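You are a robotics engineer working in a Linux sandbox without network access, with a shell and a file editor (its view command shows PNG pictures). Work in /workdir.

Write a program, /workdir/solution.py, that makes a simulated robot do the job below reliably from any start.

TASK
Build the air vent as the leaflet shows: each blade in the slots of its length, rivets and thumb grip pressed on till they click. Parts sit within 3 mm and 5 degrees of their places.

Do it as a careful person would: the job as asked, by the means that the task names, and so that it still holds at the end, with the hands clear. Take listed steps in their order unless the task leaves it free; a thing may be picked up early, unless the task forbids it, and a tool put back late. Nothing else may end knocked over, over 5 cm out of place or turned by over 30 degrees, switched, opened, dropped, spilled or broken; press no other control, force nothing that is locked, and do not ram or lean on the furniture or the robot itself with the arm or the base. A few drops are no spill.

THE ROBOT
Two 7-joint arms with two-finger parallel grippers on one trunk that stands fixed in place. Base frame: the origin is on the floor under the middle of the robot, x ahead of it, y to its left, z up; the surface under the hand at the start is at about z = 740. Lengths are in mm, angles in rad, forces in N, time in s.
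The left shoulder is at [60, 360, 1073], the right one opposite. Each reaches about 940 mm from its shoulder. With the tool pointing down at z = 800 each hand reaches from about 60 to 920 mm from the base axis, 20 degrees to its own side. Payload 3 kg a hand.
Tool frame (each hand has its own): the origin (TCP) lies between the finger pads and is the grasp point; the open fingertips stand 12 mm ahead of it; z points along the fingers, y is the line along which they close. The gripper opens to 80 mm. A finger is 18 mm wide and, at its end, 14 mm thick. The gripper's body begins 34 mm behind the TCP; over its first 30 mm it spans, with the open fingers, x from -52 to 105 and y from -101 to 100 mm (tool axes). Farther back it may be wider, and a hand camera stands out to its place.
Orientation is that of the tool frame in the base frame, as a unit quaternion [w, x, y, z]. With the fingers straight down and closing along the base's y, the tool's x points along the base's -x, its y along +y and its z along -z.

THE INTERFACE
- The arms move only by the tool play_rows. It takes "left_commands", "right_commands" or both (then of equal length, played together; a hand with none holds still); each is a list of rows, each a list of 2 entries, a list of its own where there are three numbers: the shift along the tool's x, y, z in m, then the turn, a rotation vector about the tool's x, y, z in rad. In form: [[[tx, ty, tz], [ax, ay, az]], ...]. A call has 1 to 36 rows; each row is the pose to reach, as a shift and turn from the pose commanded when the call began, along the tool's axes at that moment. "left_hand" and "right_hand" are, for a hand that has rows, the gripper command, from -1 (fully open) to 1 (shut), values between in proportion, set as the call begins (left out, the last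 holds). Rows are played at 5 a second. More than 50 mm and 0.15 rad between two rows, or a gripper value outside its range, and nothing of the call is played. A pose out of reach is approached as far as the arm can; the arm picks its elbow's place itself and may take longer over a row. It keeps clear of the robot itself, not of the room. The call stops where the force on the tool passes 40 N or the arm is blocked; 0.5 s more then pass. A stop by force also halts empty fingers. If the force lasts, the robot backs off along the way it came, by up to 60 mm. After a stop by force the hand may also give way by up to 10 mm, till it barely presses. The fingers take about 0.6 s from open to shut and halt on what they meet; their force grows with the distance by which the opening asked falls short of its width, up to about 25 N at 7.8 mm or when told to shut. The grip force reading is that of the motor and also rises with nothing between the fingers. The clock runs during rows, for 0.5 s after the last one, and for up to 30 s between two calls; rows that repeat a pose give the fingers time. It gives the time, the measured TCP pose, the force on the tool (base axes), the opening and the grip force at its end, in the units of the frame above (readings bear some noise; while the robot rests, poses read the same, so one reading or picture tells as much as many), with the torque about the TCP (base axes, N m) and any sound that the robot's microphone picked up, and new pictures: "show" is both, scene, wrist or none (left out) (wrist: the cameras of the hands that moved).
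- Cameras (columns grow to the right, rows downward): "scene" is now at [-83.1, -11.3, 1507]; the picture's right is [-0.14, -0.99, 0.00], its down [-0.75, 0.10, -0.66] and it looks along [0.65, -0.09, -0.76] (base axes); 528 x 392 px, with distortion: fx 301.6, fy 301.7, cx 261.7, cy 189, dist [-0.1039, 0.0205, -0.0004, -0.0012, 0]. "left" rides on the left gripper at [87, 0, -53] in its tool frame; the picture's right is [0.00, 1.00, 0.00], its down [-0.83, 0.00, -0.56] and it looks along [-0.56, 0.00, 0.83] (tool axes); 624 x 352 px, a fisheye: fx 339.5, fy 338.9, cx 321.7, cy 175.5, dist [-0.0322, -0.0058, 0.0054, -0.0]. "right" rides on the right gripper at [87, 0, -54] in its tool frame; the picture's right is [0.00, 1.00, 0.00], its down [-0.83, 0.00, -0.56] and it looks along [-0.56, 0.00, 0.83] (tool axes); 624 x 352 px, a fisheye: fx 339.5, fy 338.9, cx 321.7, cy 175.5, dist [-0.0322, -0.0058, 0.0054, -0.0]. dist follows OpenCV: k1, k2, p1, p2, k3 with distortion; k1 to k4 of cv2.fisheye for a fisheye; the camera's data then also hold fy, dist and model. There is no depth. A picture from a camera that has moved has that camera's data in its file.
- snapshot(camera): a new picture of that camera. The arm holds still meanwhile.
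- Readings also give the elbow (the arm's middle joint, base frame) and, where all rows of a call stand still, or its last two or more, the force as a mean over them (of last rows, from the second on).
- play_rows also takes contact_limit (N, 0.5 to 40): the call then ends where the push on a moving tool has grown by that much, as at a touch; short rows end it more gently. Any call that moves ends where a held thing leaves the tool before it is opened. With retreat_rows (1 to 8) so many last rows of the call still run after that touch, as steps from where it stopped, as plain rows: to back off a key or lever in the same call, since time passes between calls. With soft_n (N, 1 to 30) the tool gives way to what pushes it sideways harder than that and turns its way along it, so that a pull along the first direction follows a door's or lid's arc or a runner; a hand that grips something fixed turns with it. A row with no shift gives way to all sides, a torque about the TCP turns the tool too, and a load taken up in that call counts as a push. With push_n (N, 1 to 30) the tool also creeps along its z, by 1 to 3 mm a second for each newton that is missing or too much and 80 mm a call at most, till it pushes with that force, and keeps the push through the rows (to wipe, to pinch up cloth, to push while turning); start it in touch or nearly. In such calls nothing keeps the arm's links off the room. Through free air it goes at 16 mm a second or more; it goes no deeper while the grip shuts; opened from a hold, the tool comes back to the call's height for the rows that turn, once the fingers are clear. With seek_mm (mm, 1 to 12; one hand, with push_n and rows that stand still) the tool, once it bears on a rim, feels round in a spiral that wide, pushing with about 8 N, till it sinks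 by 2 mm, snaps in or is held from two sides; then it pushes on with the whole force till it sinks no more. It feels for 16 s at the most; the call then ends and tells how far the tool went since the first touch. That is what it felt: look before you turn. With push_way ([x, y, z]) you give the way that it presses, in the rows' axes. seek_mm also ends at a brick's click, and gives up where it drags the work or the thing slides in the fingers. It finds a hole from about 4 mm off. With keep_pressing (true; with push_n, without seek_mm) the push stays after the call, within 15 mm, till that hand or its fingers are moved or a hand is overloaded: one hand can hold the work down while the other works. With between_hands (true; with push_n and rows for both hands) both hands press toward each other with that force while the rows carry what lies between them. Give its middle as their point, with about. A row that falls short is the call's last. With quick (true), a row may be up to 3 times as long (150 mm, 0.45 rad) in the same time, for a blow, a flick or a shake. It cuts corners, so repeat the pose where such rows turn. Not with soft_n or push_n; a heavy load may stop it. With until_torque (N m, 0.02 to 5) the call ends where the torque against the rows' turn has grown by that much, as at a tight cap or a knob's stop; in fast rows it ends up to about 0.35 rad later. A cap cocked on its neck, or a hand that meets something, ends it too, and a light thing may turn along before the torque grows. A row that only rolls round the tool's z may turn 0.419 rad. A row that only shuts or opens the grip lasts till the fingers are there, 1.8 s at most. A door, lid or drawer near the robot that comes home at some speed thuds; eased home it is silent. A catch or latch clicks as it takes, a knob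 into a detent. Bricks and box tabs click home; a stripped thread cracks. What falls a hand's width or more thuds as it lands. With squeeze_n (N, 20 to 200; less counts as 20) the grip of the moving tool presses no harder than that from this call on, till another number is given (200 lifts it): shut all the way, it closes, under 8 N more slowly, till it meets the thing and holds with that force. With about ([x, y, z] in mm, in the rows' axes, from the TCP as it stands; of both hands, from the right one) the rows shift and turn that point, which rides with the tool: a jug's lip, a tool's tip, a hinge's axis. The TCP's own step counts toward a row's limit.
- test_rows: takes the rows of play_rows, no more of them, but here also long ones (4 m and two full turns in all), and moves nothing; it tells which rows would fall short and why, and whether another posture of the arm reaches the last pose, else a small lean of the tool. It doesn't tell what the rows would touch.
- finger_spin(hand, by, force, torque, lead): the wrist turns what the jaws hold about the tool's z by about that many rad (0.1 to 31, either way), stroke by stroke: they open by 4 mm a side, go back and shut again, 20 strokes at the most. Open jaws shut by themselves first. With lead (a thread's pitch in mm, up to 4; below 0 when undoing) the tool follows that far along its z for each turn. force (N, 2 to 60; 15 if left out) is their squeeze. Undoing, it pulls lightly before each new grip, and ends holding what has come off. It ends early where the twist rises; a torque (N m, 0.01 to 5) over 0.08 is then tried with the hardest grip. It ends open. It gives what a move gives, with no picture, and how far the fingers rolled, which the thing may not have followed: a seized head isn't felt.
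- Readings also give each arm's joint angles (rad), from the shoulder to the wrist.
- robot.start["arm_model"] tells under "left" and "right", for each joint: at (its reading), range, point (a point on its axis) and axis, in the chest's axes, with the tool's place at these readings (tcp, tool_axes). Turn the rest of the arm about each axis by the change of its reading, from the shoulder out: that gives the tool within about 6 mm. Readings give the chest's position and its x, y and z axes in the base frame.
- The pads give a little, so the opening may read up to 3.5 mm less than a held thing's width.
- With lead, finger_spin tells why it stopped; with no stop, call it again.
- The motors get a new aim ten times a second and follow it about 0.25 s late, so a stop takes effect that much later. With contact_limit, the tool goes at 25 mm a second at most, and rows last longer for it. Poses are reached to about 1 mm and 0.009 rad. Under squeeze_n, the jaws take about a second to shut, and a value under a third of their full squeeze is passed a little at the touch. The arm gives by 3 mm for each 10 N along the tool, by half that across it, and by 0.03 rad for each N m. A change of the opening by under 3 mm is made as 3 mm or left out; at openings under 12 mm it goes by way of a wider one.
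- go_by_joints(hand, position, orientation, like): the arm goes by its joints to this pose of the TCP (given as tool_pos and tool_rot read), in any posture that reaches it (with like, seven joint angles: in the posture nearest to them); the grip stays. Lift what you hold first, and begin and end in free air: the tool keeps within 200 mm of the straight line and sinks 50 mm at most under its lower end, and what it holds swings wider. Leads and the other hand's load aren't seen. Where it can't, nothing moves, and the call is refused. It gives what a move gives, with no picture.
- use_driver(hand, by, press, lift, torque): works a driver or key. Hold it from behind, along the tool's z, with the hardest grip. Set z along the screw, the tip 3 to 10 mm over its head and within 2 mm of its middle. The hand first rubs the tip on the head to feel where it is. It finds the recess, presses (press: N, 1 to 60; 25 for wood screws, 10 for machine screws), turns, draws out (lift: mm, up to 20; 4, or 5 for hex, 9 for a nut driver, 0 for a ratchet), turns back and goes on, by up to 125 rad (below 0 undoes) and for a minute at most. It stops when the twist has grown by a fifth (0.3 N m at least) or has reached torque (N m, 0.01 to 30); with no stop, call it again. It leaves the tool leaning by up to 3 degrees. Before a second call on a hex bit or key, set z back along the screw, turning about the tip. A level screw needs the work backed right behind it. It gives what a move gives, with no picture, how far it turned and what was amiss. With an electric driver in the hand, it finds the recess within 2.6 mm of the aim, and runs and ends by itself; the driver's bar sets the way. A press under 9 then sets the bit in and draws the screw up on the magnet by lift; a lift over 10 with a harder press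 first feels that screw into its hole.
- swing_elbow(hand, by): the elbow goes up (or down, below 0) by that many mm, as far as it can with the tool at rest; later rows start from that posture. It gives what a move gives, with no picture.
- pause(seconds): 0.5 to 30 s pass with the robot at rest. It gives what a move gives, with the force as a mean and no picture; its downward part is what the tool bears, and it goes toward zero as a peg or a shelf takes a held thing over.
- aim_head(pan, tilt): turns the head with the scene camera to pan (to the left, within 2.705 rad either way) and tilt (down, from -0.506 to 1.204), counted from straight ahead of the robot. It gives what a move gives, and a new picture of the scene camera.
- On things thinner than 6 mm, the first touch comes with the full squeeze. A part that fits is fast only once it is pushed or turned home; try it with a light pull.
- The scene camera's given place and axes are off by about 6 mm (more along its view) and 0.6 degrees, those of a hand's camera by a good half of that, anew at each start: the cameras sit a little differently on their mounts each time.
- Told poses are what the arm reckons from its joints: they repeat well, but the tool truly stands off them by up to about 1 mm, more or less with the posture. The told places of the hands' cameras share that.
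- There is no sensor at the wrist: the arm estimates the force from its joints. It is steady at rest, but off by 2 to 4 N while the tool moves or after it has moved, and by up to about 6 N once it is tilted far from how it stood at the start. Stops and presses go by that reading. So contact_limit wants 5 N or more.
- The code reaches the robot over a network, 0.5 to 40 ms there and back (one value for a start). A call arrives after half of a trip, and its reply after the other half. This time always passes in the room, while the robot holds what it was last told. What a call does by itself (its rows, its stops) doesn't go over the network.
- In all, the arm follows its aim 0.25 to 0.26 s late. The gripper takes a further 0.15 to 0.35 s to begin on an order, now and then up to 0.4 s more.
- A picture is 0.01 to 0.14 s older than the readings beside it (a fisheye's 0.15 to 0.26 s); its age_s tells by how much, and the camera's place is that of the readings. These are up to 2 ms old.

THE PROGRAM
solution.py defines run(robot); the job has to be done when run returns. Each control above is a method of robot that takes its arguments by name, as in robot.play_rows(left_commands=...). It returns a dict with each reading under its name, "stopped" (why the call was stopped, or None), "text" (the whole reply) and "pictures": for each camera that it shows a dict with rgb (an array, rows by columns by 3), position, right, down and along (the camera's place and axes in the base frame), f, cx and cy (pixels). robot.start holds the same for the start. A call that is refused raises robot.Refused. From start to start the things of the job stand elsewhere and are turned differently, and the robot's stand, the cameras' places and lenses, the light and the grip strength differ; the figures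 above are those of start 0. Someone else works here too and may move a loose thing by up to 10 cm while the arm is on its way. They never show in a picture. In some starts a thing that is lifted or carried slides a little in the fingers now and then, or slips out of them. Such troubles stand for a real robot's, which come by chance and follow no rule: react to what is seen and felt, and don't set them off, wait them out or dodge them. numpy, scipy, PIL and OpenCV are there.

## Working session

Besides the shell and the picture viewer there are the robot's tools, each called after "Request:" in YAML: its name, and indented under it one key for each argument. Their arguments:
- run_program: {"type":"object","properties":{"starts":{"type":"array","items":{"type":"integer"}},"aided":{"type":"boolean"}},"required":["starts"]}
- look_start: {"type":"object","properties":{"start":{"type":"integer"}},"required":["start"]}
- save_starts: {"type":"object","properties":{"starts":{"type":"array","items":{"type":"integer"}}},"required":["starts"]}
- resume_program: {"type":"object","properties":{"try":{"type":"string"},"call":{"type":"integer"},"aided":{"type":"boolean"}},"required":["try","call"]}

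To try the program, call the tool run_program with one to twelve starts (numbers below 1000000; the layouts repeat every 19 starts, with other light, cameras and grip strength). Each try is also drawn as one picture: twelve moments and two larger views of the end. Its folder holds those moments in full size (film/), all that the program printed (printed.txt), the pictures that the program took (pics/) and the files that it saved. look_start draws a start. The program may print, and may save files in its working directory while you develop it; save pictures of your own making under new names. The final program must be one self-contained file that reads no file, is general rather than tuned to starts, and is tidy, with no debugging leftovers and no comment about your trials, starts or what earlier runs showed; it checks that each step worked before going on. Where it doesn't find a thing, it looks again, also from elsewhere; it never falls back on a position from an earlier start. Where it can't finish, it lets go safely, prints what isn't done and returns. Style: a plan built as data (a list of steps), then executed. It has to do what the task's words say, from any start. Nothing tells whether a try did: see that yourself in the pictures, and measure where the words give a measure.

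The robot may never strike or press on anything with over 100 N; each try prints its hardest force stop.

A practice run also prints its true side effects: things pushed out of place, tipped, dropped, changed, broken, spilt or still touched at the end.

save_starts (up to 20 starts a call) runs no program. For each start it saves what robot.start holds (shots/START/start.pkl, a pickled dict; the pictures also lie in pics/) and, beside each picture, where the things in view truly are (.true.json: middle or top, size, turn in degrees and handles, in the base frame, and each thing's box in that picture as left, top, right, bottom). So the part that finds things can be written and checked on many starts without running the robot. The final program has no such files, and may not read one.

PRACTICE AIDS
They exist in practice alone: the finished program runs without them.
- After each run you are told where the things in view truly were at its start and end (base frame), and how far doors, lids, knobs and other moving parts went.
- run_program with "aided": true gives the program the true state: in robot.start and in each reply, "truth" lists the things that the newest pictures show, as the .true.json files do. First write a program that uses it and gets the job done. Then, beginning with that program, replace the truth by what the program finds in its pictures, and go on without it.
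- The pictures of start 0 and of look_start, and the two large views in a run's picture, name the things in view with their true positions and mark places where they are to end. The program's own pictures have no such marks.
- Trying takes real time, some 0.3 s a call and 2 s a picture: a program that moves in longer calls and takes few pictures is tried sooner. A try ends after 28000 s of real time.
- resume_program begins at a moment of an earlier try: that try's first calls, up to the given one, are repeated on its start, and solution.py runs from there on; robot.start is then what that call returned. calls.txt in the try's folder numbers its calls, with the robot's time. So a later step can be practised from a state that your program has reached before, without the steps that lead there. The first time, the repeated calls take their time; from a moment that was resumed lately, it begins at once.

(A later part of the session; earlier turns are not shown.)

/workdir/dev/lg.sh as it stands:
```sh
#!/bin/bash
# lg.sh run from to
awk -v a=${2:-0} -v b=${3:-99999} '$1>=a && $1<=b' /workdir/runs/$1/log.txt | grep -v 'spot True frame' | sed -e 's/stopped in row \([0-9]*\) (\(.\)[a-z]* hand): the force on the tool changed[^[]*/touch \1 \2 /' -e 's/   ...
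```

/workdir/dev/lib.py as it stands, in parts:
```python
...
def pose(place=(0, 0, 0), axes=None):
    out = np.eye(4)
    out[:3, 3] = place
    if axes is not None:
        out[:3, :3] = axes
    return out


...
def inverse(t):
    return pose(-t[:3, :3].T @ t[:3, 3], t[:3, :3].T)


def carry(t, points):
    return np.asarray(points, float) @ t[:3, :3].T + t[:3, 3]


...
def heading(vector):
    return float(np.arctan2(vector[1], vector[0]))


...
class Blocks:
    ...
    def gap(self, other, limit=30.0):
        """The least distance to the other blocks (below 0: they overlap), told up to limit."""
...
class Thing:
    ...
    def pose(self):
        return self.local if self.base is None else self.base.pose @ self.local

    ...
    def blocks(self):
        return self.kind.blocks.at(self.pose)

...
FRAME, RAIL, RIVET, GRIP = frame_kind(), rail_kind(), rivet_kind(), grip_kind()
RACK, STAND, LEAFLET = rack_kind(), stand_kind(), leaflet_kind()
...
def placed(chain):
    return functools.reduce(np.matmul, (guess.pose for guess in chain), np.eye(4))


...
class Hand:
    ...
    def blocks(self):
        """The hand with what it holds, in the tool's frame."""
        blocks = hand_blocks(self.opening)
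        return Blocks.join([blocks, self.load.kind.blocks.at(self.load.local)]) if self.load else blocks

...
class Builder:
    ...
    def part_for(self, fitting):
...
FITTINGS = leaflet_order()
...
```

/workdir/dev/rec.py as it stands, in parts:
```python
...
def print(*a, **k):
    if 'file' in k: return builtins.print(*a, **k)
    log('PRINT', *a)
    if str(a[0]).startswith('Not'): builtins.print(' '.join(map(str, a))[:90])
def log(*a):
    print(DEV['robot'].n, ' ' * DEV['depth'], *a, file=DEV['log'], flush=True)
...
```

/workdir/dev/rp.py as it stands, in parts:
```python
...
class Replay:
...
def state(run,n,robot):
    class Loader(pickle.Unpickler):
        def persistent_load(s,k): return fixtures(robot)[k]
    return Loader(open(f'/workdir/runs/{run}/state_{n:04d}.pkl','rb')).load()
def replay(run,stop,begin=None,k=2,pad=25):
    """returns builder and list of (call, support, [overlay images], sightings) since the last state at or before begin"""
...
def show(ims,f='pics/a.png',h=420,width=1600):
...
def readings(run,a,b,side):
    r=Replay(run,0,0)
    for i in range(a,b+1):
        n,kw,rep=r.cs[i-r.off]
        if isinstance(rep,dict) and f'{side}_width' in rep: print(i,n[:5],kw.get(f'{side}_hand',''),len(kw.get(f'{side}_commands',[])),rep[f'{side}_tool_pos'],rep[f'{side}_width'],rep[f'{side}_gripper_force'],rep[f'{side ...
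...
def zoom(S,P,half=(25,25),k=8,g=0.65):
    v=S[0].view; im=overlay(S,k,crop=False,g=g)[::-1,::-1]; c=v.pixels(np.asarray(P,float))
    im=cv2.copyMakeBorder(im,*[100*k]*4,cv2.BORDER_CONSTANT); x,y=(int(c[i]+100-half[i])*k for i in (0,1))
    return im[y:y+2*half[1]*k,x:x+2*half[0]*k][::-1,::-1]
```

Request:
run_program:
  starts: [19,20,21,22,24,25,26,27,28,29,30,31]

```text
start 19: the program ran to its end; ended at 682 s after 406 calls; force stops 0; side effects: none; picture: runs/020_start19/film.png
truly, at the start (base frame, mm): vent frame middle [598.0, -62.0, 750.0], turned -80.0 degrees; black vent blade middle [530.0, 190.0, 758.0], turned -112.0 degrees; black vent blade middle [458.0, 219.0, 758.0], turned -112.0 degrees; black vent blade middle [578.0, 170.0, 758.0], turned -112.0 degrees; silver vent blade middle [506.0, 200.0, 760.0], turned -112.0 degrees; black vent blade middle [434.0, 229.0, 758.0], turned -112.0 degrees; black vent blade middle [554.0, 180.0, 758.0], turned -112.0 degrees; black vent blade middle [482.0, 209.0, 758.0], turned -112.0 degrees; keeper rail middle [324.0, -350.0, 744.0], turned 171.0 degrees; keeper rail middle [578.0, -278.0, 744.0], turned 127.0 degrees; push rivet middle [781.0, -373.0, 746.0], turned 31.0 degrees; push rivet middle [506.0, -379.0, 746.0], turned 79.0 degrees; push rivet middle [722.0, -283.0, 746.0], turned -70.0 degrees; push rivet middle [427.0, -264.0, 746.0], turned -108.0 degrees; red thumb grip middle [407.0, -90.0, 746.0], turned 100.0 degrees; blade rack middle [506.0, 200.0, 748.0], turned -112.0 degrees
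truly, at the end (base frame, mm): vent frame middle [605.0, -60.0, 750.0], turned -80.0 degrees; black vent blade middle [546.0, -70.0, 752.0], turned -80.0 degrees; black vent blade middle [566.0, -67.0, 752.0], turned -80.0 degrees; black vent blade middle [585.0, -63.0, 752.0], turned -80.0 degrees; silver vent blade middle [605.0, -60.0, 754.0], turned -80.0 degrees; black vent blade middle [625.0, -56.0, 752.0], turned -80.0 degrees; black vent blade middle [644.0, -53.0, 752.0], turned -80.0 degrees; black vent blade middle [664.0, -50.0, 752.0], turned -80.0 degrees; keeper rail middle [619.0, -140.0, 759.0], turned 89.0 degrees; keeper rail middle [591.0, 20.0, 759.0], turned 111.0 degrees; push rivet middle [506.0, -379.0, 746.0], turned 79.0 degrees; push rivet middle [722.0, -283.0, 746.0], turned -70.0 degrees; push rivet middle [427.0, -264.0, 746.0], turned -108.0 degrees; red thumb grip middle [407.0, -90.0, 746.0], turned 100.0 degrees
Not done: put in the rivet at the wide end of the first keeper rail; put in the rivet at t

start 20: the program ran to its end; ended at 894 s after 512 calls; force stops 0; side effects: none; picture: runs/020_start20/film.png
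truly, at the start (base frame, mm): vent frame middle [494.0, 15.0, 750.0], turned -1.0 degrees; black vent blade middle [570.0, 246.0, 758.0], turned -102.0 degrees; black vent blade middle [494.0, 263.0, 758.0], turned -102.0 degrees; black vent blade middle [621.0, 235.0, 758.0], turned -102.0 degrees; silver vent blade middle [545.0, 252.0, 760.0], turned -102.0 degrees; black vent blade middle [469.0, 269.0, 758.0], turned -102.0 degrees; black vent blade middle [596.0, 240.0, 758.0], turned -102.0 degrees; black vent blade middle [519.0, 257.0, 758.0], turned -102.0 degrees; keeper rail middle [572.0, -134.0, 744.0], turned -113.0 degrees; keeper rail middle [537.0, -249.0, 744.0], turned -104.0 degrees; push rivet middle [468.0, -376.0, 746.0], turned -122.0 degrees; push rivet middle [699.0, 17.0, 746.0], turned -139.0 degrees; push rivet middle [689.0, -147.0, 746.0], turned 100.0 degrees; push rivet middle [431.0, -164.0, 746.0], turned -21.0 degrees; red thumb grip middle [680.0, -216.0, 746.0], turned -60.0 degrees; blade rack middle [545.0, 252.0, 748.0], turned -102.0 degrees
truly, at the end (base frame, mm): vent frame middle [498.0, 28.0, 750.0], turned -1.0 degrees; black vent blade middle [496.0, -32.0, 752.0], turned 179.0 degrees; black vent blade middle [497.0, -11.0, 752.0], turned 179.0 degrees; black vent blade middle [497.0, 9.0, 752.0], turned 179.0 degrees; silver vent blade middle [498.0, 29.0, 754.0], turned 179.0 degrees; black vent blade middle [498.0, 49.0, 752.0], turned 179.0 degrees; black vent blade middle [499.0, 69.0, 752.0], turned 179.0 degrees; black vent blade middle [499.0, 89.0, 752.0], turned 179.0 degrees; keeper rail middle [417.0, 30.0, 759.0], turned -170.0 degrees; keeper rail middle [579.0, 27.0, 759.0], turned -13.0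 degrees; push rivet middle [468.0, -376.0, 746.0], turned -122.0 degrees; push rivet middle [430.0, -44.0, 761.0], turned -108.0 degrees; push rivet middle [689.0, -147.0, 746.0], turned 100.0 degrees; push rivet middle [404.0, 105.0, 761.0], turned -88.0 degrees; red thumb grip middle [680.0, -216.0, 746.0], turned -60.0 degrees
Not done: put in the rivet at the wide end of the second keeper rail; put in the rivet at

start 21: the program ran to its end; ended at 1040 s after 585 calls; force stops 0; side effects: none; picture: runs/020_start21/film.png
truly, at the start (base frame, mm): vent frame middle [690.0, -69.0, 750.0], turned -90.0 degrees; black vent blade middle [656.0, 216.0, 758.0], turned -89.0 degrees; black vent blade middle [578.0, 214.0, 758.0], turned -89.0 degrees; black vent blade middle [708.0, 217.0, 758.0], turned -89.0 degrees; silver vent blade middle [630.0, 215.0, 760.0], turned -89.0 degrees; black vent blade middle [552.0, 214.0, 758.0], turned -89.0 degrees; black vent blade middle [682.0, 217.0, 758.0], turned -89.0 degrees; black vent blade middle [604.0, 215.0, 758.0], turned -89.0 degrees; keeper rail middle [562.0, -283.0, 744.0], turned -176.0 degrees; keeper rail middle [629.0, -477.0, 744.0], turned 132.0 degrees; push rivet middle [695.0, -233.0, 746.0], turned 98.0 degrees; push rivet middle [934.0, -408.0, 746.0], turned 74.0 degrees; push rivet middle [392.0, -261.0, 746.0], turned 39.0 degrees; push rivet middle [559.0, -73.0, 746.0], turned 66.0 degrees; red thumb grip middle [693.0, -289.0, 746.0], turned 40.0 degrees; blade rack middle [630.0, 215.0, 748.0], turned -89.0 degrees
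truly, at the end (base frame, mm): vent frame middle [697.0, -70.0, 750.0], turned -101.0 degrees; black vent blade middle [638.0, -58.0, 752.0], turned -101.0 degrees; black vent blade middle [657.0, -62.0, 752.0], turned -101.0 degrees; black vent blade middle [677.0, -66.0, 752.0], turned -101.0 degrees; silver vent blade middle [696.0, -70.0, 754.0], turned -101.0 degrees; black vent blade middle [716.0, -74.0, 752.0], turned -101.0 degrees; black vent blade middle [736.0, -78.0, 752.0], turned -101.0 degrees; black vent blade middle [755.0, -81.0, 752.0], turned -101.0 degrees; keeper rail middle [713.0, 9.0, 759.0], turned 90.0 degrees; keeper rail middle [681.0, -149.0, 759.0], turned -112.0 degrees; push rivet middle [637.0, 10.0, 761.0], turned -87.0 degrees; push rivet middle [750.0, -178.0, 761.0], turned 33.0 degrees; push rivet middle [788.0, 9.0, 761.0], turned 7.0 degrees; red thumb grip middle [693.0, -289.0, 746.0], turned 40.0 degrees
Not done: put in the rivet at the narrow end of the second keeper rail; put in the thumb g

start 22: the program ran to its end; ended at 1188 s after 667 calls; force stops 0; side effects: none; picture: runs/020_start22/film.png
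truly, at the start (base frame, mm): vent frame middle [418.0, 68.0, 750.0], turned -5.0 degrees; black vent blade middle [616.0, 336.0, 758.0], turned -86.0 degrees; black vent blade middle [538.0, 330.0, 758.0], turned -86.0 degrees; black vent blade middle [668.0, 339.0, 758.0], turned -86.0 degrees; silver vent blade middle [590.0, 334.0, 760.0], turned -86.0 degrees; black vent blade middle [512.0, 328.0, 758.0], turned -86.0 degrees; black vent blade middle [642.0, 337.0, 758.0], turned -86.0 degrees; black vent blade middle [564.0, 332.0, 758.0], turned -86.0 degrees; keeper rail middle [340.0, -249.0, 744.0], turned -95.0 degrees; keeper rail middle [526.0, -108.0, 744.0], turned 79.0 degrees; push rivet middle [623.0, 34.0, 746.0], turned -157.0 degrees; push rivet middle [790.0, -227.0, 746.0], turned 80.0 degrees; push rivet middle [671.0, -160.0, 746.0], turned 18.0 degrees; push rivet middle [417.0, -161.0, 746.0], turned 38.0 degrees; red thumb grip middle [571.0, -177.0, 746.0], turned -45.0 degrees; blade rack middle [590.0, 334.0, 748.0], turned -86.0 degrees
truly, at the end (base frame, mm): vent frame middle [417.0, 74.0, 750.0], turned -6.0 degrees; black vent blade middle [411.0, 15.0, 752.0], turned 174.0 degrees; black vent blade middle [413.0, 34.0, 752.0], turned 174.0 degrees; black vent blade middle [416.0, 54.0, 752.0], turned 174.0 degrees; silver vent blade middle [418.0, 75.0, 754.0], turned 174.0 degrees; black vent blade middle [420.0, 94.0, 752.0], turned -6.0 degrees; black vent blade middle [421.0, 114.0, 752.0], turned -6.0 degrees; black vent blade middle [424.0, 134.0, 752.0], turned -6.0 degrees; keeper rail middle [497.0, 66.0, 759.0], turned -17.0 degrees; keeper rail middle [337.0, 82.0, 759.0], turned 6.0 degrees; push rivet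 middle [330.0, 158.0, 761.0], turned 123.0 degrees; push rivet middle [476.0, -6.0, 761.0], turned -76.0 degrees; push rivet middle [520.0, 138.0, 761.0], turned -64.0 degrees; push rivet middle [344.0, 8.0, 761.0], turned 117.0 degrees; red thumb grip middle [418.0, 75.0, 763.0], turned -6.0 degrees

start 24: the program ran to its end; ended at 768 s after 445 calls; force stops 0; side effects: none; picture: runs/020_start24/film.png
truly, at the start (base frame, mm): vent frame middle [580.0, 20.0, 750.0], turned -90.0 degrees; black vent blade middle [503.0, 292.0, 758.0], turned -86.0 degrees; black vent blade middle [425.0, 287.0, 758.0], turned -86.0 degrees; black vent blade middle [555.0, 296.0, 758.0], turned -86.0 degrees; silver vent blade middle [477.0, 290.0, 760.0], turned -86.0 degrees; black vent blade middle [399.0, 285.0, 758.0], turned -86.0 degrees; black vent blade middle [529.0, 294.0, 758.0], turned -86.0 degrees; black vent blade middle [451.0, 289.0, 758.0], turned -86.0 degrees; keeper rail middle [372.0, -48.0, 744.0], turned -114.0 degrees; keeper rail middle [561.0, -166.0, 744.0], turned 81.0 degrees; push rivet middle [639.0, -232.0, 746.0], turned 169.0 degrees; push rivet middle [707.0, 35.0, 746.0], turned 151.0 degrees; push rivet middle [416.0, -227.0, 746.0], turned -86.0 degrees; push rivet middle [748.0, -237.0, 746.0], turned 44.0 degrees; red thumb grip middle [469.0, -237.0, 746.0], turned 8.0 degrees; blade rack middle [477.0, 290.0, 748.0], turned -86.0 degrees
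truly, at the end (base frame, mm): vent frame middle [589.0, 20.0, 750.0], turned -90.0 degrees; black vent blade middle [529.0, 19.0, 752.0], turned -90.0 degrees; black vent blade middle [549.0, 20.0, 752.0], turned -90.0 degrees; black vent blade middle [569.0, 19.0, 752.0], turned -90.0 degrees; silver vent blade middle [589.0, 20.0, 754.0], turned -90.0 degrees; black vent blade middle [609.0, 20.0, 752.0], turned -90.0 degrees; black vent blade middle [629.0, 20.0, 752.0], turned -90.0 degrees; black vent blade middle [649.0, 20.0, 752.0], turned -90.0 degrees; keeper rail middle [589.0, -61.0, 759.0], turned -101.0 degrees; keeper rail middle [589.0, 101.0, 759.0], turned 101.0 degrees; push rivet middle [639.0, -232.0, 746.0], turned 169.0 degrees; push rivet middle [663.0, 115.0, 761.0], turned 84.0 degrees; push rivet middle [416.0, -227.0, 746.0], turned -86.0 degrees; red thumb grip middle [469.0, -237.0, 746.0], turned 8.0 degrees
Not done: put in the rivet at the narrow end of the first keeper rail; put in the rivet at

start 25: the program ran to its end; ended at 1254 s after 689 calls; force stops 0; side effects: none; picture: runs/020_start25/film.png
truly, at the start (base frame, mm): vent frame middle [529.0, -41.0, 750.0], turned 2.0 degrees; black vent blade middle [624.0, 202.0, 758.0], turned -106.0 degrees; black vent blade middle [549.0, 223.0, 758.0], turned -106.0 degrees; black vent blade middle [674.0, 188.0, 758.0], turned -106.0 degrees; silver vent blade middle [599.0, 209.0, 760.0], turned -106.0 degrees; black vent blade middle [523.0, 230.0, 758.0], turned -106.0 degrees; black vent blade middle [649.0, 195.0, 758.0], turned -106.0 degrees; black vent blade middle [574.0, 216.0, 758.0], turned -106.0 degrees; keeper rail middle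 [502.0, -254.0, 744.0], turned -82.0 degrees; keeper rail middle [798.0, -328.0, 744.0], turned 8.0 degrees; push rivet middle [445.0, -414.0, 746.0], turned -54.0 degrees; push rivet middle [400.0, -181.0, 746.0], turned -154.0 degrees; push rivet middle [686.0, -140.0, 746.0], turned 63.0 degrees; push rivet middle [671.0, -214.0, 746.0], turned -170.0 degrees; red thumb grip middle [331.0, -255.0, 746.0], turned 168.0 degrees; blade rack middle [599.0, 209.0, 748.0], turned -106.0 degrees
truly, at the end (base frame, mm): vent frame middle [529.0, -26.0, 750.0], turned 1.0 degrees; black vent blade middle [530.0, -85.0, 752.0], turned -179.0 degrees; black vent blade middle [530.0, -65.0, 752.0], turned -179.0 degrees; black vent blade middle [529.0, -45.0, 752.0], turned 1.0 degrees; silver vent blade middle [529.0, -25.0, 754.0], turned -179.0 degrees; black vent blade middle [529.0, -6.0, 752.0], turned -179.0 degrees; black vent blade middle [528.0, 14.0, 752.0], turned 1.0 degrees; black vent blade middle [528.0, 34.0, 752.0], turned -179.0 degrees; keeper rail middle [448.0, -27.0, 759.0], turned 12.0 degrees; keeper rail middle [609.0, -25.0, 759.0], turned -11.0 degrees; push rivet middle [445.0, -414.0, 746.0], turned -54.0 degrees; push rivet middle [432.0, 47.0, 761.0], turned 109.0 degrees; push rivet middle [360.0, 195.0, 747.0], turned 2.0 degrees; push rivet middle [463.0, -100.0, 761.0], turned -106.0 degrees; red thumb grip middle [331.0, -255.0, 746.0], turned 168.0 degrees
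Not done: put in the rivet at the wide end of the second keeper rail; put in the rivet at

start 26: the program ran to its end; ended at 1110 s after 627 calls; force stops 0; side effects: none; picture: runs/020_start26/film.png
truly, at the start (base frame, mm): vent frame middle [461.0, -17.0, 750.0], turned 169.0 degrees; black vent blade middle [611.0, 217.0, 758.0], turned -117.0 degrees; black vent blade middle [541.0, 252.0, 758.0], turned -117.0 degrees; black vent blade middle [657.0, 194.0, 758.0], turned -117.0 degrees; silver vent blade middle [587.0, 229.0, 760.0], turned -117.0 degrees; black vent blade middle [518.0, 264.0, 758.0], turned -117.0 degrees; black vent blade middle [634.0, 205.0, 758.0], turned -117.0 degrees; black vent blade middle [564.0, 240.0, 758.0], turned -117.0 degrees; keeper rail middle [379.0, -172.0, 744.0], turned -88.0 degrees; keeper rail middle [328.0, -338.0, 744.0], turned 46.0 degrees; push rivet middle [636.0, -109.0, 746.0], turned 124.0 degrees; push rivet middle [504.0, -189.0, 746.0], turned -8.0 degrees; push rivet middle [515.0, -242.0, 746.0], turned -65.0 degrees; push rivet middle [769.0, -337.0, 746.0], turned 11.0 degrees; red thumb grip middle [609.0, -476.0, 746.0], turned -127.0 degrees; blade rack middle [587.0, 229.0, 748.0], turned -117.0 degrees
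truly, at the end (base frame, mm): vent frame middle [461.0, -18.0, 750.0], turned 169.0 degrees; black vent blade middle [473.0, 41.0, 752.0], turned -11.0 degrees; black vent blade middle [469.0, 21.0, 752.0], turned -11.0 degrees; black vent blade middle [465.0, 1.0, 752.0], turned -11.0 degrees; silver vent blade middle [461.0, -19.0, 754.0], turned -11.0 degrees; black vent blade middle [457.0, -38.0, 752.0], turned 169.0 degrees; black vent blade middle [453.0, -57.0, 752.0], turned 169.0 degrees; black vent blade middle [449.0, -77.0, 752.0], turned 169.0 degrees; keeper rail middle [540.0, -34.0, 759.0], turned 0.0 degrees; keeper rail middle [381.0, -3.0, 759.0], turned -23.0 degrees; push rivet middle [540.0, 41.0, 761.0], turned 101.0 degrees; push rivet middle [540.0, -109.0, 761.0], turned -97.0 degrees; push rivet middle [352.0, -72.0, 761.0], turned -99.0 degrees; push rivet middle [410.0, 67.0, 761.0], turned -90.0 degrees; red thumb grip middle [461.0, -19.0, 763.0], turned 169.0 degrees

start 27: the program ran to its end; ended at 1220 s after 679 calls; force stops 0; side effects: none; picture: runs/020_start27/film.png
truly, at the start (base frame, mm): vent frame middle [605.0, -52.0, 750.0], turned -96.0 degrees; black vent blade middle [669.0, 228.0, 758.0], turned -91.0 degrees; black vent blade middle [591.0, 229.0, 758.0], turned -91.0 degrees; black vent blade middle [721.0, 228.0, 758.0], turned -91.0 degrees; silver vent blade middle [643.0, 229.0, 760.0], turned -91.0 degrees; black vent blade middle [565.0, 230.0, 758.0], turned -91.0 degrees; black vent blade middle [695.0, 228.0, 758.0], turned -91.0 degrees; black vent blade middle [617.0, 229.0, 758.0], turned -91.0 degrees; keeper rail middle [435.0, -100.0, 744.0], turned 145.0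 degrees; keeper rail middle [360.0, -257.0, 744.0], turned -61.0 degrees; push rivet middle [629.0, -261.0, 746.0], turned 163.0 degrees; push rivet middle [671.0, -439.0, 746.0], turned -165.0 degrees; push rivet middle [698.0, -398.0, 746.0], turned 27.0 degrees; push rivet middle [764.0, -361.0, 746.0], turned -145.0 degrees; red thumb grip middle [529.0, -378.0, 746.0], turned 75.0 degrees; blade rack middle [643.0, 229.0, 748.0], turned -91.0 degrees
truly, at the end (base frame, mm): vent frame middle [609.0, -52.0, 750.0], turned -97.0 degrees; black vent blade middle [549.0, -45.0, 752.0], turned -97.0 degrees; black vent blade middle [569.0, -47.0, 752.0], turned -97.0 degrees; black vent blade middle [589.0, -50.0, 752.0], turned -97.0 degrees; silver vent blade middle [609.0, -53.0, 754.0], turned -97.0 degrees; black vent blade middle [629.0, -55.0, 752.0], turned -97.0 degrees; black vent blade middle [649.0, -57.0, 752.0], turned -97.0 degrees; black vent blade middle [669.0, -59.0, 752.0], turned -97.0 degrees; keeper rail middle [619.0, 28.0, 759.0], turned -85.0 degrees; keeper rail middle [599.0, -133.0, 759.0], turned 72.0 degrees; push rivet middle [694.0, 34.0, 761.0], turned -13.0 degrees; push rivet middle [528.0, -109.0, 761.0], turned -100.0 degrees; push rivet middle [671.0, -156.0, 761.0], turned -75.0 degrees; push rivet middle [544.0, 23.0, 761.0], turned -92.0 degrees; red thumb grip middle [609.0, -53.0, 763.0], turned 83.0 degrees

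start 28: the program ran to its end; ended at 927 s after 526 calls; force stops 1, the hardest at 40 N; side effects: none; picture: runs/020_start28/film.png
truly, at the start (base frame, mm): vent frame middle [570.0, -4.0, 750.0], turned 152.0 degrees; black vent blade middle [623.0, 241.0, 758.0], turned -110.0 degrees; black vent blade middle [550.0, 268.0, 758.0], turned -110.0 degrees; black vent blade middle [672.0, 223.0, 758.0], turned -110.0 degrees; silver vent blade middle [599.0, 250.0, 760.0], turned -110.0 degrees; black vent blade middle [526.0, 277.0, 758.0], turned -110.0 degrees; black vent blade middle [648.0, 232.0, 758.0], turned -110.0 degrees; black vent blade middle [574.0, 259.0, 758.0], turned -110.0 degrees; keeper rail middle [717.0, -202.0, 744.0], turned -64.0 degrees; keeper rail middle [439.0, -221.0, 744.0], turned 44.0 degrees; push rivet middle [697.0, -278.0, 746.0], turned 47.0 degrees; push rivet middle [688.0, -399.0, 746.0], turned 19.0 degrees; push rivet middle [851.0, -242.0, 746.0], turned 103.0 degrees; push rivet middle [743.0, -55.0, 746.0], turned 50.0 degrees; red thumb grip middle [917.0, -227.0, 746.0], turned 45.0 degrees; blade rack middle [599.0, 250.0, 748.0], turned -110.0 degrees
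truly, at the end (base frame, mm): vent frame middle [565.0, -12.0, 750.0], turned 152.0 degrees; black vent blade middle [593.0, 42.0, 752.0], turned -28.0 degrees; black vent blade middle [584.0, 24.0, 752.0], turned -27.0 degrees; black vent blade middle [575.0, 6.0, 752.0], turned -28.0 degrees; silver vent blade middle [565.0, -11.0, 754.0], turned -28.0 degrees; black vent blade middle [556.0, -29.0, 752.0], turned -28.0 degrees; black vent blade middle [547.0, -47.0, 752.0], turned -28.0 degrees; black vent blade middle [538.0, -65.0, 752.0], turned -28.0 degrees; keeper rail middle [637.0, -49.0, 759.0], turned -17.0 degrees; keeper rail middle [494.0, 26.0, 759.0], turned -39.0 degrees; push rivet middle [658.0, 23.0, 761.0], turned -83.0 degrees; push rivet middle [851.0, -242.0, 746.0], turned 103.0 degrees; push rivet middle [616.0, -122.0, 761.0], turned 96.0 degrees; red thumb grip middle [917.0, -227.0, 746.0], turned 45.0 degrees
Not done: put in the rivet at the wide end of the second keeper rail; put in the rivet at

start 29: the program ran to its end; ended at 830 s after 475 calls; force stops 0; side effects: none; picture: runs/020_start29/film.png
truly, at the start (base frame, mm): vent frame middle [616.0, -72.0, 750.0], turned -96.0 degrees; black vent blade middle [578.0, 203.0, 758.0], turned -60.0 degrees; black vent blade middle [511.0, 164.0, 758.0], turned -60.0 degrees; black vent blade middle [623.0, 229.0, 758.0], turned -60.0 degrees; silver vent blade middle [556.0, 190.0, 760.0], turned -60.0 degrees; black vent blade middle [488.0, 151.0, 758.0], turned -60.0 degrees; black vent blade middle [601.0, 216.0, 758.0], turned -60.0 degrees; black vent blade middle [533.0, 177.0, 758.0], turned -60.0 degrees; keeper rail middle [628.0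, -224.0, 744.0], turned -86.0 degrees; keeper rail middle [543.0, -478.0, 744.0], turned 35.0 degrees; push rivet middle [466.0, -154.0, 746.0], turned -55.0 degrees; push rivet middle [406.0, -164.0, 746.0], turned 84.0 degrees; push rivet middle [764.0, -226.0, 746.0], turned -98.0 degrees; push rivet middle [489.0, -319.0, 746.0], turned -128.0 degrees; red thumb grip middle [625.0, -305.0, 746.0], turned 95.0 degrees; rivet stand middle [670.0, -370.0, 750.0], turned -90.0 degrees
truly, at the end (base frame, mm): vent frame middle [622.0, -72.0, 750.0], turned -96.0 degrees; black vent blade middle [563.0, -66.0, 752.0], turned -96.0 degrees; black vent blade middle [583.0, -68.0, 752.0], turned -96.0 degrees; black vent blade middle [602.0, -69.0, 752.0], turned -96.0 degrees; silver vent blade middle [622.0, -72.0, 754.0], turned -96.0 degrees; black vent blade middle [642.0, -75.0, 752.0], turned -96.0 degrees; black vent blade middle [662.0, -77.0, 752.0], turned -96.0 degrees; black vent blade middle [682.0, -79.0, 752.0], turned -96.0 degrees; keeper rail middle [631.0, 9.0, 759.0], turned -85.0 degrees; keeper rail middle [613.0, -152.0, 759.0], turned -108.0 degrees; push rivet middle [434.0, -82.0, 747.0], turned 37.0 degrees; push rivet middle [706.0, 15.0, 761.0], turned 88.0 degrees; push rivet middle [764.0, -226.0, 746.0], turned -98.0 degrees; push rivet middle [489.0, -319.0, 746.0], turned -128.0 degrees; red thumb grip middle [625.0, -305.0, 746.0], turned 95.0 degrees
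Not done: put in the rivet at the narrow end of the first keeper rail; put in the rivet at

start 30: the program ran to its end; ended at 691 s after 397 calls; force stops 0; side effects: none; picture: runs/020_start30/film.png
truly, at the start (base frame, mm): vent frame middle [520.0, 33.0, 750.0], turned 174.0 degrees; black vent blade middle [512.0, 267.0, 758.0], turned -91.0 degrees; black vent blade middle [434.0, 269.0, 758.0], turned -91.0 degrees; black vent blade middle [564.0, 266.0, 758.0], turned -91.0 degrees; silver vent blade middle [486.0, 268.0, 760.0], turned -91.0 degrees; black vent blade middle [408.0, 270.0, 758.0], turned -91.0 degrees; black vent blade middle [538.0, 267.0, 758.0], turned -91.0 degrees; black vent blade middle [460.0, 268.0, 758.0], turned -91.0 degrees; keeper rail middle [391.0, -276.0, 744.0], turned 14.0 degrees; keeper rail middle [646.0, -169.0, 744.0], turned -95.0 degrees; push rivet middle [482.0, -387.0, 746.0], turned 5.0 degrees; push rivet middle [706.0, 30.0, 746.0], turned -122.0 degrees; push rivet middle [742.0, -309.0, 746.0], turned 45.0 degrees; push rivet middle [659.0, -354.0, 746.0], turned 131.0 degrees; red thumb grip middle [700.0, -25.0, 746.0], turned -171.0 degrees; rivet stand middle [545.0, -360.0, 750.0], turned -89.0 degrees
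truly, at the end (base frame, mm): vent frame middle [516.0, 28.0, 750.0], turned 173.0 degrees; black vent blade middle [523.0, 88.0, 752.0], turned -7.0 degrees; black vent blade middle [521.0, 68.0, 752.0], turned -7.0 degrees; black vent blade middle [519.0, 48.0, 752.0], turned -7.0 degrees; silver vent blade middle [517.0, 28.0, 754.0], turned -7.0 degrees; black vent blade middle [514.0, 8.0, 752.0], turned -7.0 degrees; black vent blade middle [512.0, -12.0, 752.0], turned 173.0 degrees; black vent blade middle [510.0, -31.0, 752.0], turned -7.0 degrees; keeper rail middle [436.0, 38.0, 759.0], turned -18.0 degrees; keeper rail middle [596.0, 19.0, 759.0], turned 5.0 degrees; push rivet middle [482.0, -387.0, 746.0], turned 5.0 degrees; push rivet middle [706.0, 30.0, 746.0], turned -122.0 degrees; red thumb grip middle [700.0, -25.0, 746.0], turned -171.0 degrees
Not done: put in the rivet at the wide end of the first keeper rail; put in the rivet at t

start 31: the program ran to its end; ended at 580 s after 349 calls; force stops 0; side effects: none; picture: runs/020_start31/film.png
truly, at the start (base frame, mm): vent frame middle [563.0, 69.0, 750.0], turned 4.0 degrees; black vent blade middle [653.0, 309.0, 758.0], turned -106.0 degrees; black vent blade middle [578.0, 331.0, 758.0], turned -106.0 degrees; black vent blade middle [703.0, 295.0, 758.0], turned -106.0 degrees; silver vent blade middle [628.0, 317.0, 760.0], turned -106.0 degrees; black vent blade middle [553.0, 338.0, 758.0], turned -106.0 degrees; black vent blade middle [678.0, 302.0, 758.0], turned -106.0 degrees; black vent blade middle [603.0, 324.0, 758.0], turned -106.0 degrees; keeper rail middle [602.0, -98.0, 744.0], turned -77.0 degrees; keeper rail middle [727.0, -11.0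, 744.0], turned -177.0 degrees; push rivet middle [519.0, -266.0, 746.0], turned 113.0 degrees; push rivet middle [555.0, -220.0, 746.0], turned 178.0 degrees; push rivet middle [765.0, -143.0, 746.0], turned -94.0 degrees; push rivet middle [781.0, -385.0, 746.0], turned 154.0 degrees; red thumb grip middle [727.0, -169.0, 746.0], turned 135.0 degrees; rivet stand middle [670.0, -270.0, 750.0], turned -90.0 degrees
truly, at the end (base frame, mm): vent frame middle [563.0, 73.0, 750.0], turned 4.0 degrees; black vent blade middle [568.0, 13.0, 752.0], turned -176.0 degrees; black vent blade middle [566.0, 33.0, 752.0], turned -176.0 degrees; black vent blade middle [565.0, 53.0, 752.0], turned -176.0 degrees; silver vent blade middle [564.0, 73.0, 754.0], turned -176.0 degrees; black vent blade middle [562.0, 93.0, 752.0], turned -176.0 degrees; black vent blade middle [561.0, 113.0, 752.0], turned -176.0 degrees; black vent blade middle [559.0, 133.0, 752.0], turned -176.0 degrees; keeper rail middle [483.0, 68.0, 759.0], turned 15.0 degrees; keeper rail middle [727.0, -11.0, 744.0], turned -177.0 degrees; push rivet middle [519.0, -266.0, 746.0], turned 113.0 degrees; push rivet middle [555.0, -220.0, 746.0], turned 178.0 degrees; push rivet middle [765.0, -143.0, 746.0], turned -94.0 degrees; push rivet middle [781.0, -385.0, 746.0], turned 154.0 degrees; red thumb grip middle [727.0, -169.0, 746.0], turned 135.0 degrees
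Not done: put in the second keeper rail; put in the rivet at the wide end of the first kee
```

```bash
cd /workdir && cat > dev/tr.sh <<'E'
#!/bin/bash
# tr.sh prefix : troubles of the runs
for d in /workdir/runs/$1_*; do echo "== $(basename $d) $(tail -1 $d/log.txt | cut -c1-60)"; grep -E 'TROUBLE|REFUSED|Traceback|Error|left the fingers|>> .*(thud|blocked|passed|over 40|slid|left the)| tamp | slide ' $d/log.txt | sed -e 's/  */ /g; s/TROUBLE in //' | cut -c1-${2:-120} | awk '{k=$0; sub(/^[0-9]+ /,"",k); if(k==p){n++} else {if(n)print "   x"n+1; n=0; print; p=k}} END{if(n)print "   x"n+1}'; done
E
chmod +x dev/tr.sh; dev/tr.sh 020
```

```text
== 020_start19 406  END real 719 cpu 83 sim 682.2
== 020_start20 512  END real 1010 cpu 114 sim 894.0
== 020_start21 585  END real 1174 cpu 141 sim 1039.6
51 slide frame@(689.8,-69.1,754.0 -90.2) (689.8,-69.1,754.0 -101.7)
== 020_start22 667  END real 1347 cpu 140 sim 1188.3
== 020_start24 445  END real 806 cpu 93 sim 767.9
== 020_start25 689  END real 1543 cpu 148 sim 1254.2
596 tamp rivet@(623.9,50.6,768.8 79.5) rivet at the wide end of the second keeper rail
613 tamp rivet@(623.7,49.8,768.5 79.5) rivet at the wide end of the second keeper rail
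629 settle the rivet at the wide end of the second keeper rail is not in its seat
651 gauge_seat the rivet does not show in the fingers
   x4
== 020_start26 627  END real 1310 cpu 134 sim 1109.7
== 020_start27 679  END real 1413 cpu 150 sim 1220.5
619 REFUSED go_by_joints it found no way there; nothing moved
   x2
== 020_start28 526  END real 988 cpu 117 sim 927.2
354 >> play_rows stopped in row 1 (right hand): the force on the tool passed its limit at 40 N (the readings are from af
== 020_start29 475  END real 886 cpu 106 sim 829.8
272 REFUSED go_by_joints it found no way there; nothing moved
357 pick the rivet is not where it was
== 020_start30 397  END real 716 cpu 77 sim 690.7
== 020_start31 349  END real 555 cpu 62 sim 579.6
```

```bash
cd /workdir && sed -i "s/grep -E 'TROUBLE|/grep -E 'PRINT Trouble|/; s/s\/TROUBLE in \/\//s\/PRINT Trouble: \/\//" dev/tr.sh && dev/tr.sh 020; dev/lg.sh 020_start25 560 690 170 | grep -v 'PRINT\|recover'; dev/lg.sh 020_start28 335 365 220
```

```text
== 020_start19 406  END real 719 cpu 83 sim 682.2
367 there is no way to pick up the rivet.
   x5
== 020_start20 512  END real 1010 cpu 114 sim 894.0
477 there is no way to pick up the rivet.
   x5
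== 020_start21 585  END real 1174 cpu 141 sim 1039.6
51 slide frame@(689.8,-69.1,754.0 -90.2) (689.8,-69.1,754.0 -101.7)
549 there is no way to pick up the rivet.
   x5
== 020_start22 667  END real 1347 cpu 140 sim 1188.3
== 020_start24 445  END real 806 cpu 93 sim 767.9
409 there is no way to pick up the rivet.
   x5
== 020_start25 689  END real 1543 cpu 148 sim 1254.2
596 tamp rivet@(623.9,50.6,768.8 79.5) rivet at the wide end of the second keeper rail
613 tamp rivet@(623.7,49.8,768.5 79.5) rivet at the wide end of the second keeper rail
629 the rivet at the wide end of the second keeper rail is not in its seat.
651 the rivet does not show in the fingers.
   x4
== 020_start26 627  END real 1310 cpu 134 sim 1109.7
== 020_start27 679  END real 1413 cpu 150 sim 1220.5
619 REFUSED go_by_joints it found no way there; nothing moved
   x2
== 020_start28 526  END real 988 cpu 117 sim 927.2
354 >> play_rows stopped in row 1 (right hand): the force on the tool passed its limit at 40 N (the readings are from af
491 there is no way to pick up the rivet.
   x5
== 020_start29 475  END real 886 cpu 106 sim 829.8
272 REFUSED go_by_joints it found no way there; nothing moved
357 the rivet is not where it was.
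435 there is no way to pick up the rivet.
   x5
== 020_start30 397  END real 716 cpu 77 sim 690.7
361 there is no way to pick up the rivet.
   x5
== 020_start31 349  END real 555 cpu 62 sim 579.6
314 there is no way to pick up the keeper rail.
   x5
565 gauge_seat right (609.4,-22.9,758.2 79.7) slip [ -0.7 -0. 0.9 -0.1 -17. -0. ] 0.45/79 0.70/116 0.69/114
571 gauge_seat right (610.2,-23.0,758.1 79.7) slip [ 0.3 -0. -0.2 0.1 -9.2 -0. ] 0.70/73 0.56/110 0.69/69
576 gauge_seat right (609.5,-23.4,757.6 79.7) slip [ 0. -0. -0.1 -0. 10.9 -0. ] 0.72/119 0.46/94 0.71/119
581 gauge_seat right (610.4,-23.0,758.0 79.8) slip [ 0.2 0. -0.2 -0.1 -0.9 0. ] 0.72/74 0.58/113 0.71/72
583 >> play_rows touch 10 l [[0.5, -0.7, 0.5], [-1.1, -0.8, -2.0]]
584 >> play_rows stopped in row 1 (left hand): it sank and bears again, or is held from two sides; the commanded pose is now th [[1.1, -2.0, 0.6], [-1.4, -1.3, -1.5]]
588 press False [623.7 50.2 779.7] [ 0.6 -2.4 2.6]
588 lower [ -0.7 0. -4.5 -20.1 -17.5 -13.9] force [ 0.6 -2.4 2.6] width 11.5
596 settle rivet@(623.7,51.9,771.9 -84.1) rivet at the wide end of the second keeper rail 
596 misfit 1.01 [ 0.2 -0.5 0.8 0.6 -0.1 -0. ] 0.70/91 0.59/60 0.59/60
596 tamp rivet@(623.9,50.6,768.8 79.5) rivet at the wide end of the second keeper rail
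601 >> play_rows touch 18 l [[-0.6, -0.1, 0.5], [-1.3, 1.5, 0.9]]
605 press False [628.2 49.7 788.4] [-0.5 -0.2 1.9]
613 misfit 0.93 [-0.7 -0.2 0.5 -1.9 0.2 0. ] 0.47/90 0.46/60 0.46/60
613 tamp rivet@(623.7,49.8,768.5 79.5) rivet at the wide end of the second keeper rail
617 >> play_rows touch 16 l [[1.6, -1.3, 2.9], [-1.9, 0.0, 0.8]]
621 press False [627.5 49.2 788.4] [ 0.6 -0.8 2.1]
629 misfit inf [-0.7 -0.2 0.5 -1.9 0.2 0. ] 0.31/90 0.21/60 0.21/60
629 TROUBLE in settle the rivet at the wide end of the second keeper rail is not in its seat
631 locate rivet@(623.7,49.6,768.5 79.5)
637 spot True rivet@(626.3,49.8,768.5 75.3) 0.61/92 0.36/113
637 pick left cost 0.1 w13 (626.2,49.8,778.1 105.3) tilt 0.00 rivet@(626.3,49.8,768.5 75.3)
640 spot True rivet@(626.6,47.1,768.5 79.1) 0.78/42
645 insert left cost 0.0 w13 (623.6,50.4,778.6 94.5) tilt 0.00 rivet at the wide end of the second keeper rail
651 TROUBLE in gauge_seat the rivet does not show in the fingers
653 insert left cost 0.0 w13 (623.3,50.2,778.6 94.5) tilt 0.00 rivet at the wide end of the second keeper rail
660 TROUBLE in gauge_seat the rivet does not show in the fingers
662 insert left cost 0.0 w13 (623.3,50.2,778.6 94.5) tilt 0.00 rivet at the wide end of the second keeper rail
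669 TROUBLE in gauge_seat the rivet does not show in the fingers
671 insert left cost 0.0 w13 (623.3,50.2,778.6 94.5) tilt 0.00 rivet at the wide end of the second keeper rail
678 TROUBLE in gauge_seat the rivet does not show in the fingers
680 put_down left cost 0.7 w13 (360.0,200.0,769.1 105.0) tilt 0.00
689 END real 1543 cpu 148 sim 1254.2
336 settle keeper rail@(493.9,26.1,760.7 50.2) second keeper rail 
336 misfit 0.59 [-0.2 0.1 0. -6.2 3.8 3.5] 0.90/483 0.89/497 0.89/497
336 PRINT Done: put in the second keeper rail.
336 locate rivet@(738.5,-61.5,746.5 -45.0)
342 spot True rivet@(738.4,-60.2,746.5 -40.1) 0.87/189 0.88/189 0.42/184
342 pick right cost 11.2 w13 (738.4,-60.2,755.6 -130.1) tilt 0.42 rivet@(738.4,-60.2,746.5 -40.1)
345 spot True rivet@(738.3,-60.4,746.5 -39.8) 0.92/63
350 put_down right cost 4.4 w13 (460.0,-200.0,757.1 -90.0) tilt 0.42
354 >> play_rows stopped in row 1 (right hand): the force on the tool passed its limit at 40 N (the readings are from after the [[0.2, 0.6, 0.2], [-0.3, -0.5, 0.7]]
357 locate rivet@(460.1,-200.1,746.5 -117.5)
363 spot True rivet@(458.0,-200.2,746.5 -0.1) 0.85/176 0.86/176 0.40/183
363 pick left cost 4.1 w5.4 (458.1,-184.9,754.1 89.9) tilt 0.00 rivet@(458.0,-200.2,746.5 -0.1)
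```

```bash
cd /workdir && cat > dev/c21.py <<'E'
from rp import *
import sys
def last_state(run):
    n=max(int(f[-8:-4]) for f in glob.glob(f'/workdir/runs/{run}/state_*.pkl')); r=Replay.__new__(Replay)
    b,i=state(run,n,r); return b,FITTINGS[i]
if __name__=='__main__':
  for s in (19,20,21,24,28,29,30,31):
    b,f=last_state(f'020_start{s}'); be=b.bench; p=b.part_for(f)
    print(s,p.kind.name,p.pose[:3,3].round(),round(np.degrees(heading(p.pose[:3,2] if p.kind is RIVET else p.pose[:3,0]))),'ends',be.ends[1])
    for t in be.things:
        if t is not p and t.base is None:
            g=p.blocks.gap(t.blocks,80)
            if g<80: print('    ',t.kind.name,t.pose[:3,3].round(),round(np.degrees(heading(t.pose[:3,0]))),'gap',g.round(), carry(inverse(t.pose),p.pose[:3,3]).round() if t.kind is LEAFLET else '')
    for c in be.clutter:
        if p.blocks.gap(c,80)<80: print('     clutter',p.blocks.gap(c,80).round())
E
python3 dev/c21.py
```

```text
19 rivet [ 720. -277.  747.] 110 ends [965. 520.]
     leaflet [759. -72. 747.] -3 gap 17.0 [ -27. -207.   -1.]
     rivet stand [ 624. -372.  740.] 0 gap 58.0 
20 rivet [ 691. -155.  746.] -80 ends [970. 570.]
     leaflet [ 761. -107.  747.] -3 gap 51.0 [-67. -52.  -1.]
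     thumb grip [ 684. -214.  746.] 120 gap 39.0 
21 rivet [ 932. -415.  746.] -105 ends [1065.  520.]
24 rivet [ 646. -232.  746.] -11 ends [965. 620.]
     rivet stand [ 628. -269.  740.] 0 gap 10.0 
28 rivet [ 853. -249.  746.] -77 ends [1065.  570.]
     rivet stand [ 721. -322.  740.] 0 gap 70.0 
     thumb grip [ 924. -226.  746.] 30 gap 53.0 
29 rivet [ 764. -218.  746.] 83 ends [1015.  520.]
     frame [621. -72. 754.] -97 gap 71.0 
     leaflet [802. -27. 747.] -3 gap 18.0 [ -28. -193.   -1.]
30 rivet [711.  38. 746.] 59 ends [970. 570.]
     leaflet [762. -41. 747.] -1 gap 37.0 [-52.  78.  -0.]
     thumb grip [701. -26. 746.] 15 gap 38.0 
31 keeper rail [727. -10. 744.] 93 ends [1015.  620.]
     frame [563.  73. 754.] 4 gap 56.0 
     leaflet [800.  44. 747.] 3 gap 67.0 [-76. -51.  -3.]
     thumb grip [ 728. -169.  746.] 135 gap 61.0 
     rivet [ 766. -136.  746.] 180 gap 43.0 
```

```bash
cd /workdir && cat > dev/c22.py <<'E'
from rp import *
readings('020_start28',351,357,'right')
print(); readings('020_start25',582,592,'left'); readings('020_start25',599,606,'left')
r=Replay('020_start25',0,0); print(r.cs[584][2]['text'].split('\n')[-1])
b,got=replay('020_start25',640,560,k=5,pad=30)
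for n,v,ims,S in got: print(n,round(v,2),len(ims),[len(s.found) for s in S])
E
python3 dev/c22.py
```

```text
351 go_by  0 [459.5, -200.7, 801.7] 11.6 37.4 [-0.9, -0.4, 0.1] 597.8
352 play_  17 [460.0, -200.5, 769.2] 11.6 37.0 [-0.2, -1.0, 0.7] 601.7
353 play_  19 [460.1, -200.1, 755.6] 11.6 36.5 [-1.7, -0.8, 3.6] 606.0
354 play_ 0.475 1 [459.7, -200.5, 754.9] 21.6 0.0 [-0.3, -0.5, 0.7] 607.0
355 play_  1 [459.9, -200.6, 756.0] 21.6 0.0 [0.3, -1.2, 0.9] 607.7
356 play_  9 [459.5, -200.8, 800.7] 21.6 0.0 [-0.8, 0.1, 0.7] 610.1
357 play_ -1.0 1 [459.5, -200.8, 800.7] 79.5 0.0 [-0.8, 0.2, 0.8] 611.6

582 play_  17 [623.9, 49.4, 794.6] 11.1 41.0 [0.8, -0.8, -0.4] 1060.8
583 play_  33 [624.0, 50.0, 792.1] 11.1 41.2 [0.5, -0.7, 0.5] 1063.3
584 play_  1 [620.2, 49.2, 786.9] 11.5 41.0 [1.1, -2.0, 0.6] 1075.7
585 play_  8 [621.9, 52.7, 779.9] 11.5 41.6 [-2.4, 6.1, 12.6] 1077.8
586 play_  8 [622.9, 51.4, 779.8] 11.5 40.8 [-4.3, 4.4, 24.7] 1079.9
587 play_  8 [623.7, 50.2, 779.6] 11.5 41.1 [-3.0, 3.5, 29.5] 1082.0
588 go_by  0 [623.7, 50.2, 779.7] 11.5 40.9 [0.6, -2.4, 2.6] 1082.8
589 play_ 0.475 1 [623.3, 50.4, 779.6] 21.5 0.1 [0.5, -2.0, 0.6] 1083.7
590 play_  1 [623.3, 50.8, 780.6] 21.5 0.0 [0.7, -1.5, 0.1] 1084.5
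591 play_  10 [623.2, 51.0, 825.3] 21.5 0.0 [-0.4, -1.5, -0.7] 1087.0
592 play_ -1.0 1 [623.2, 51.0, 825.3] 79.9 0.0 [-0.4, -1.4, -0.6] 1088.5
599 play_ 1.0 1 [623.8, 50.5, 831.3] 0.0 32.0 [0.4, -1.0, -1.2] 1097.2
600 play_  14 [623.5, 51.0, 794.7] 0.0 31.7 [0.3, -0.4, 0.7] 1100.5
601 play_  36 [624.2, 50.5, 788.6] 0.0 31.8 [-0.6, -0.1, 0.5] 1104.8
602 play_  8 [625.3, 49.6, 788.0] 0.0 31.2 [-2.0, 1.5, 16.7] 1106.9
603 play_  8 [628.2, 49.8, 788.0] 0.0 31.9 [-0.1, 1.6, 24.9] 1109.0
604 play_  8 [628.6, 49.6, 787.9] 0.0 31.7 [0.4, 1.9, 29.7] 1111.1
605 go_by  0 [628.2, 49.7, 788.4] 0.0 31.9 [-0.5, -0.2, 1.9] 1111.9
606 play_  9 [623.4, 50.4, 831.7] 0.0 31.6 [1.2, -0.7, -1.2] 1114.2
stopped in row 1 (left hand): it sank and bears again, or is held from two sides; the commanded pose is now the measured one
Trouble: the rivet at the wide end of the second keeper rail is not in its seat.
565 0.88 2 [283, 200]
565 0.45 2 [51, 63]
565 0.7 2 [51, 63]
565 0.69 2 [51, 63]
571 0.85 2 [261, 200]
571 0.7 2 [60, 9]
571 0.56 2 [60, 9]
571 0.69 2 [60, 9]
576 0.79 2 [198, 199]
576 0.72 2 [51, 68]
576 0.46 2 [51, 68]
576 0.71 2 [51, 68]
581 0.83 2 [259, 200]
581 0.72 2 [61, 11]
581 0.58 2 [61, 11]
581 0.71 2 [61, 11]
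596 0.81 2 [252, 200]
596 0.7 2 [29, 31]
596 0.59 2 [29, 31]
596 0.59 2 [29, 31]
613 0.85 2 [427, 411]
613 0.47 2 [30, 30]
613 0.46 2 [30, 30]
613 0.46 2 [30, 30]
629 0.9 2 [378, 408]
629 0.31 2 [30, 30]
629 0.21 2 [30, 30]
629 0.21 2 [30, 30]
637 0.61 2 [46, 46]
637 0.36 2 [52, 61]
640 0.78 1 [42]
```

```bash
cd /workdir && cat > dev/c22.py <<'E'
from rp import *
b,got=replay('020_start25',640,560,k=1,pad=30)
P=(623.8,50.4,775)
ims=[]
for i in (3,7,11,15):
    S=got[i][3]
    for s in S: ims.append(zoom([s],placed(s.chain)[:3,3]-[0,0,14],(28,36),5))
for i in (19,23,27):
    S=got[i][3]
    for s in S: ims.append(zoom([s],(623.8,50.4,768),(28,28),5))
show(ims,h=340,width=1500)
E
python3 dev/c22.py
```

```text
Trouble: the rivet at the wide end of the second keeper rail is not in its seat.
```

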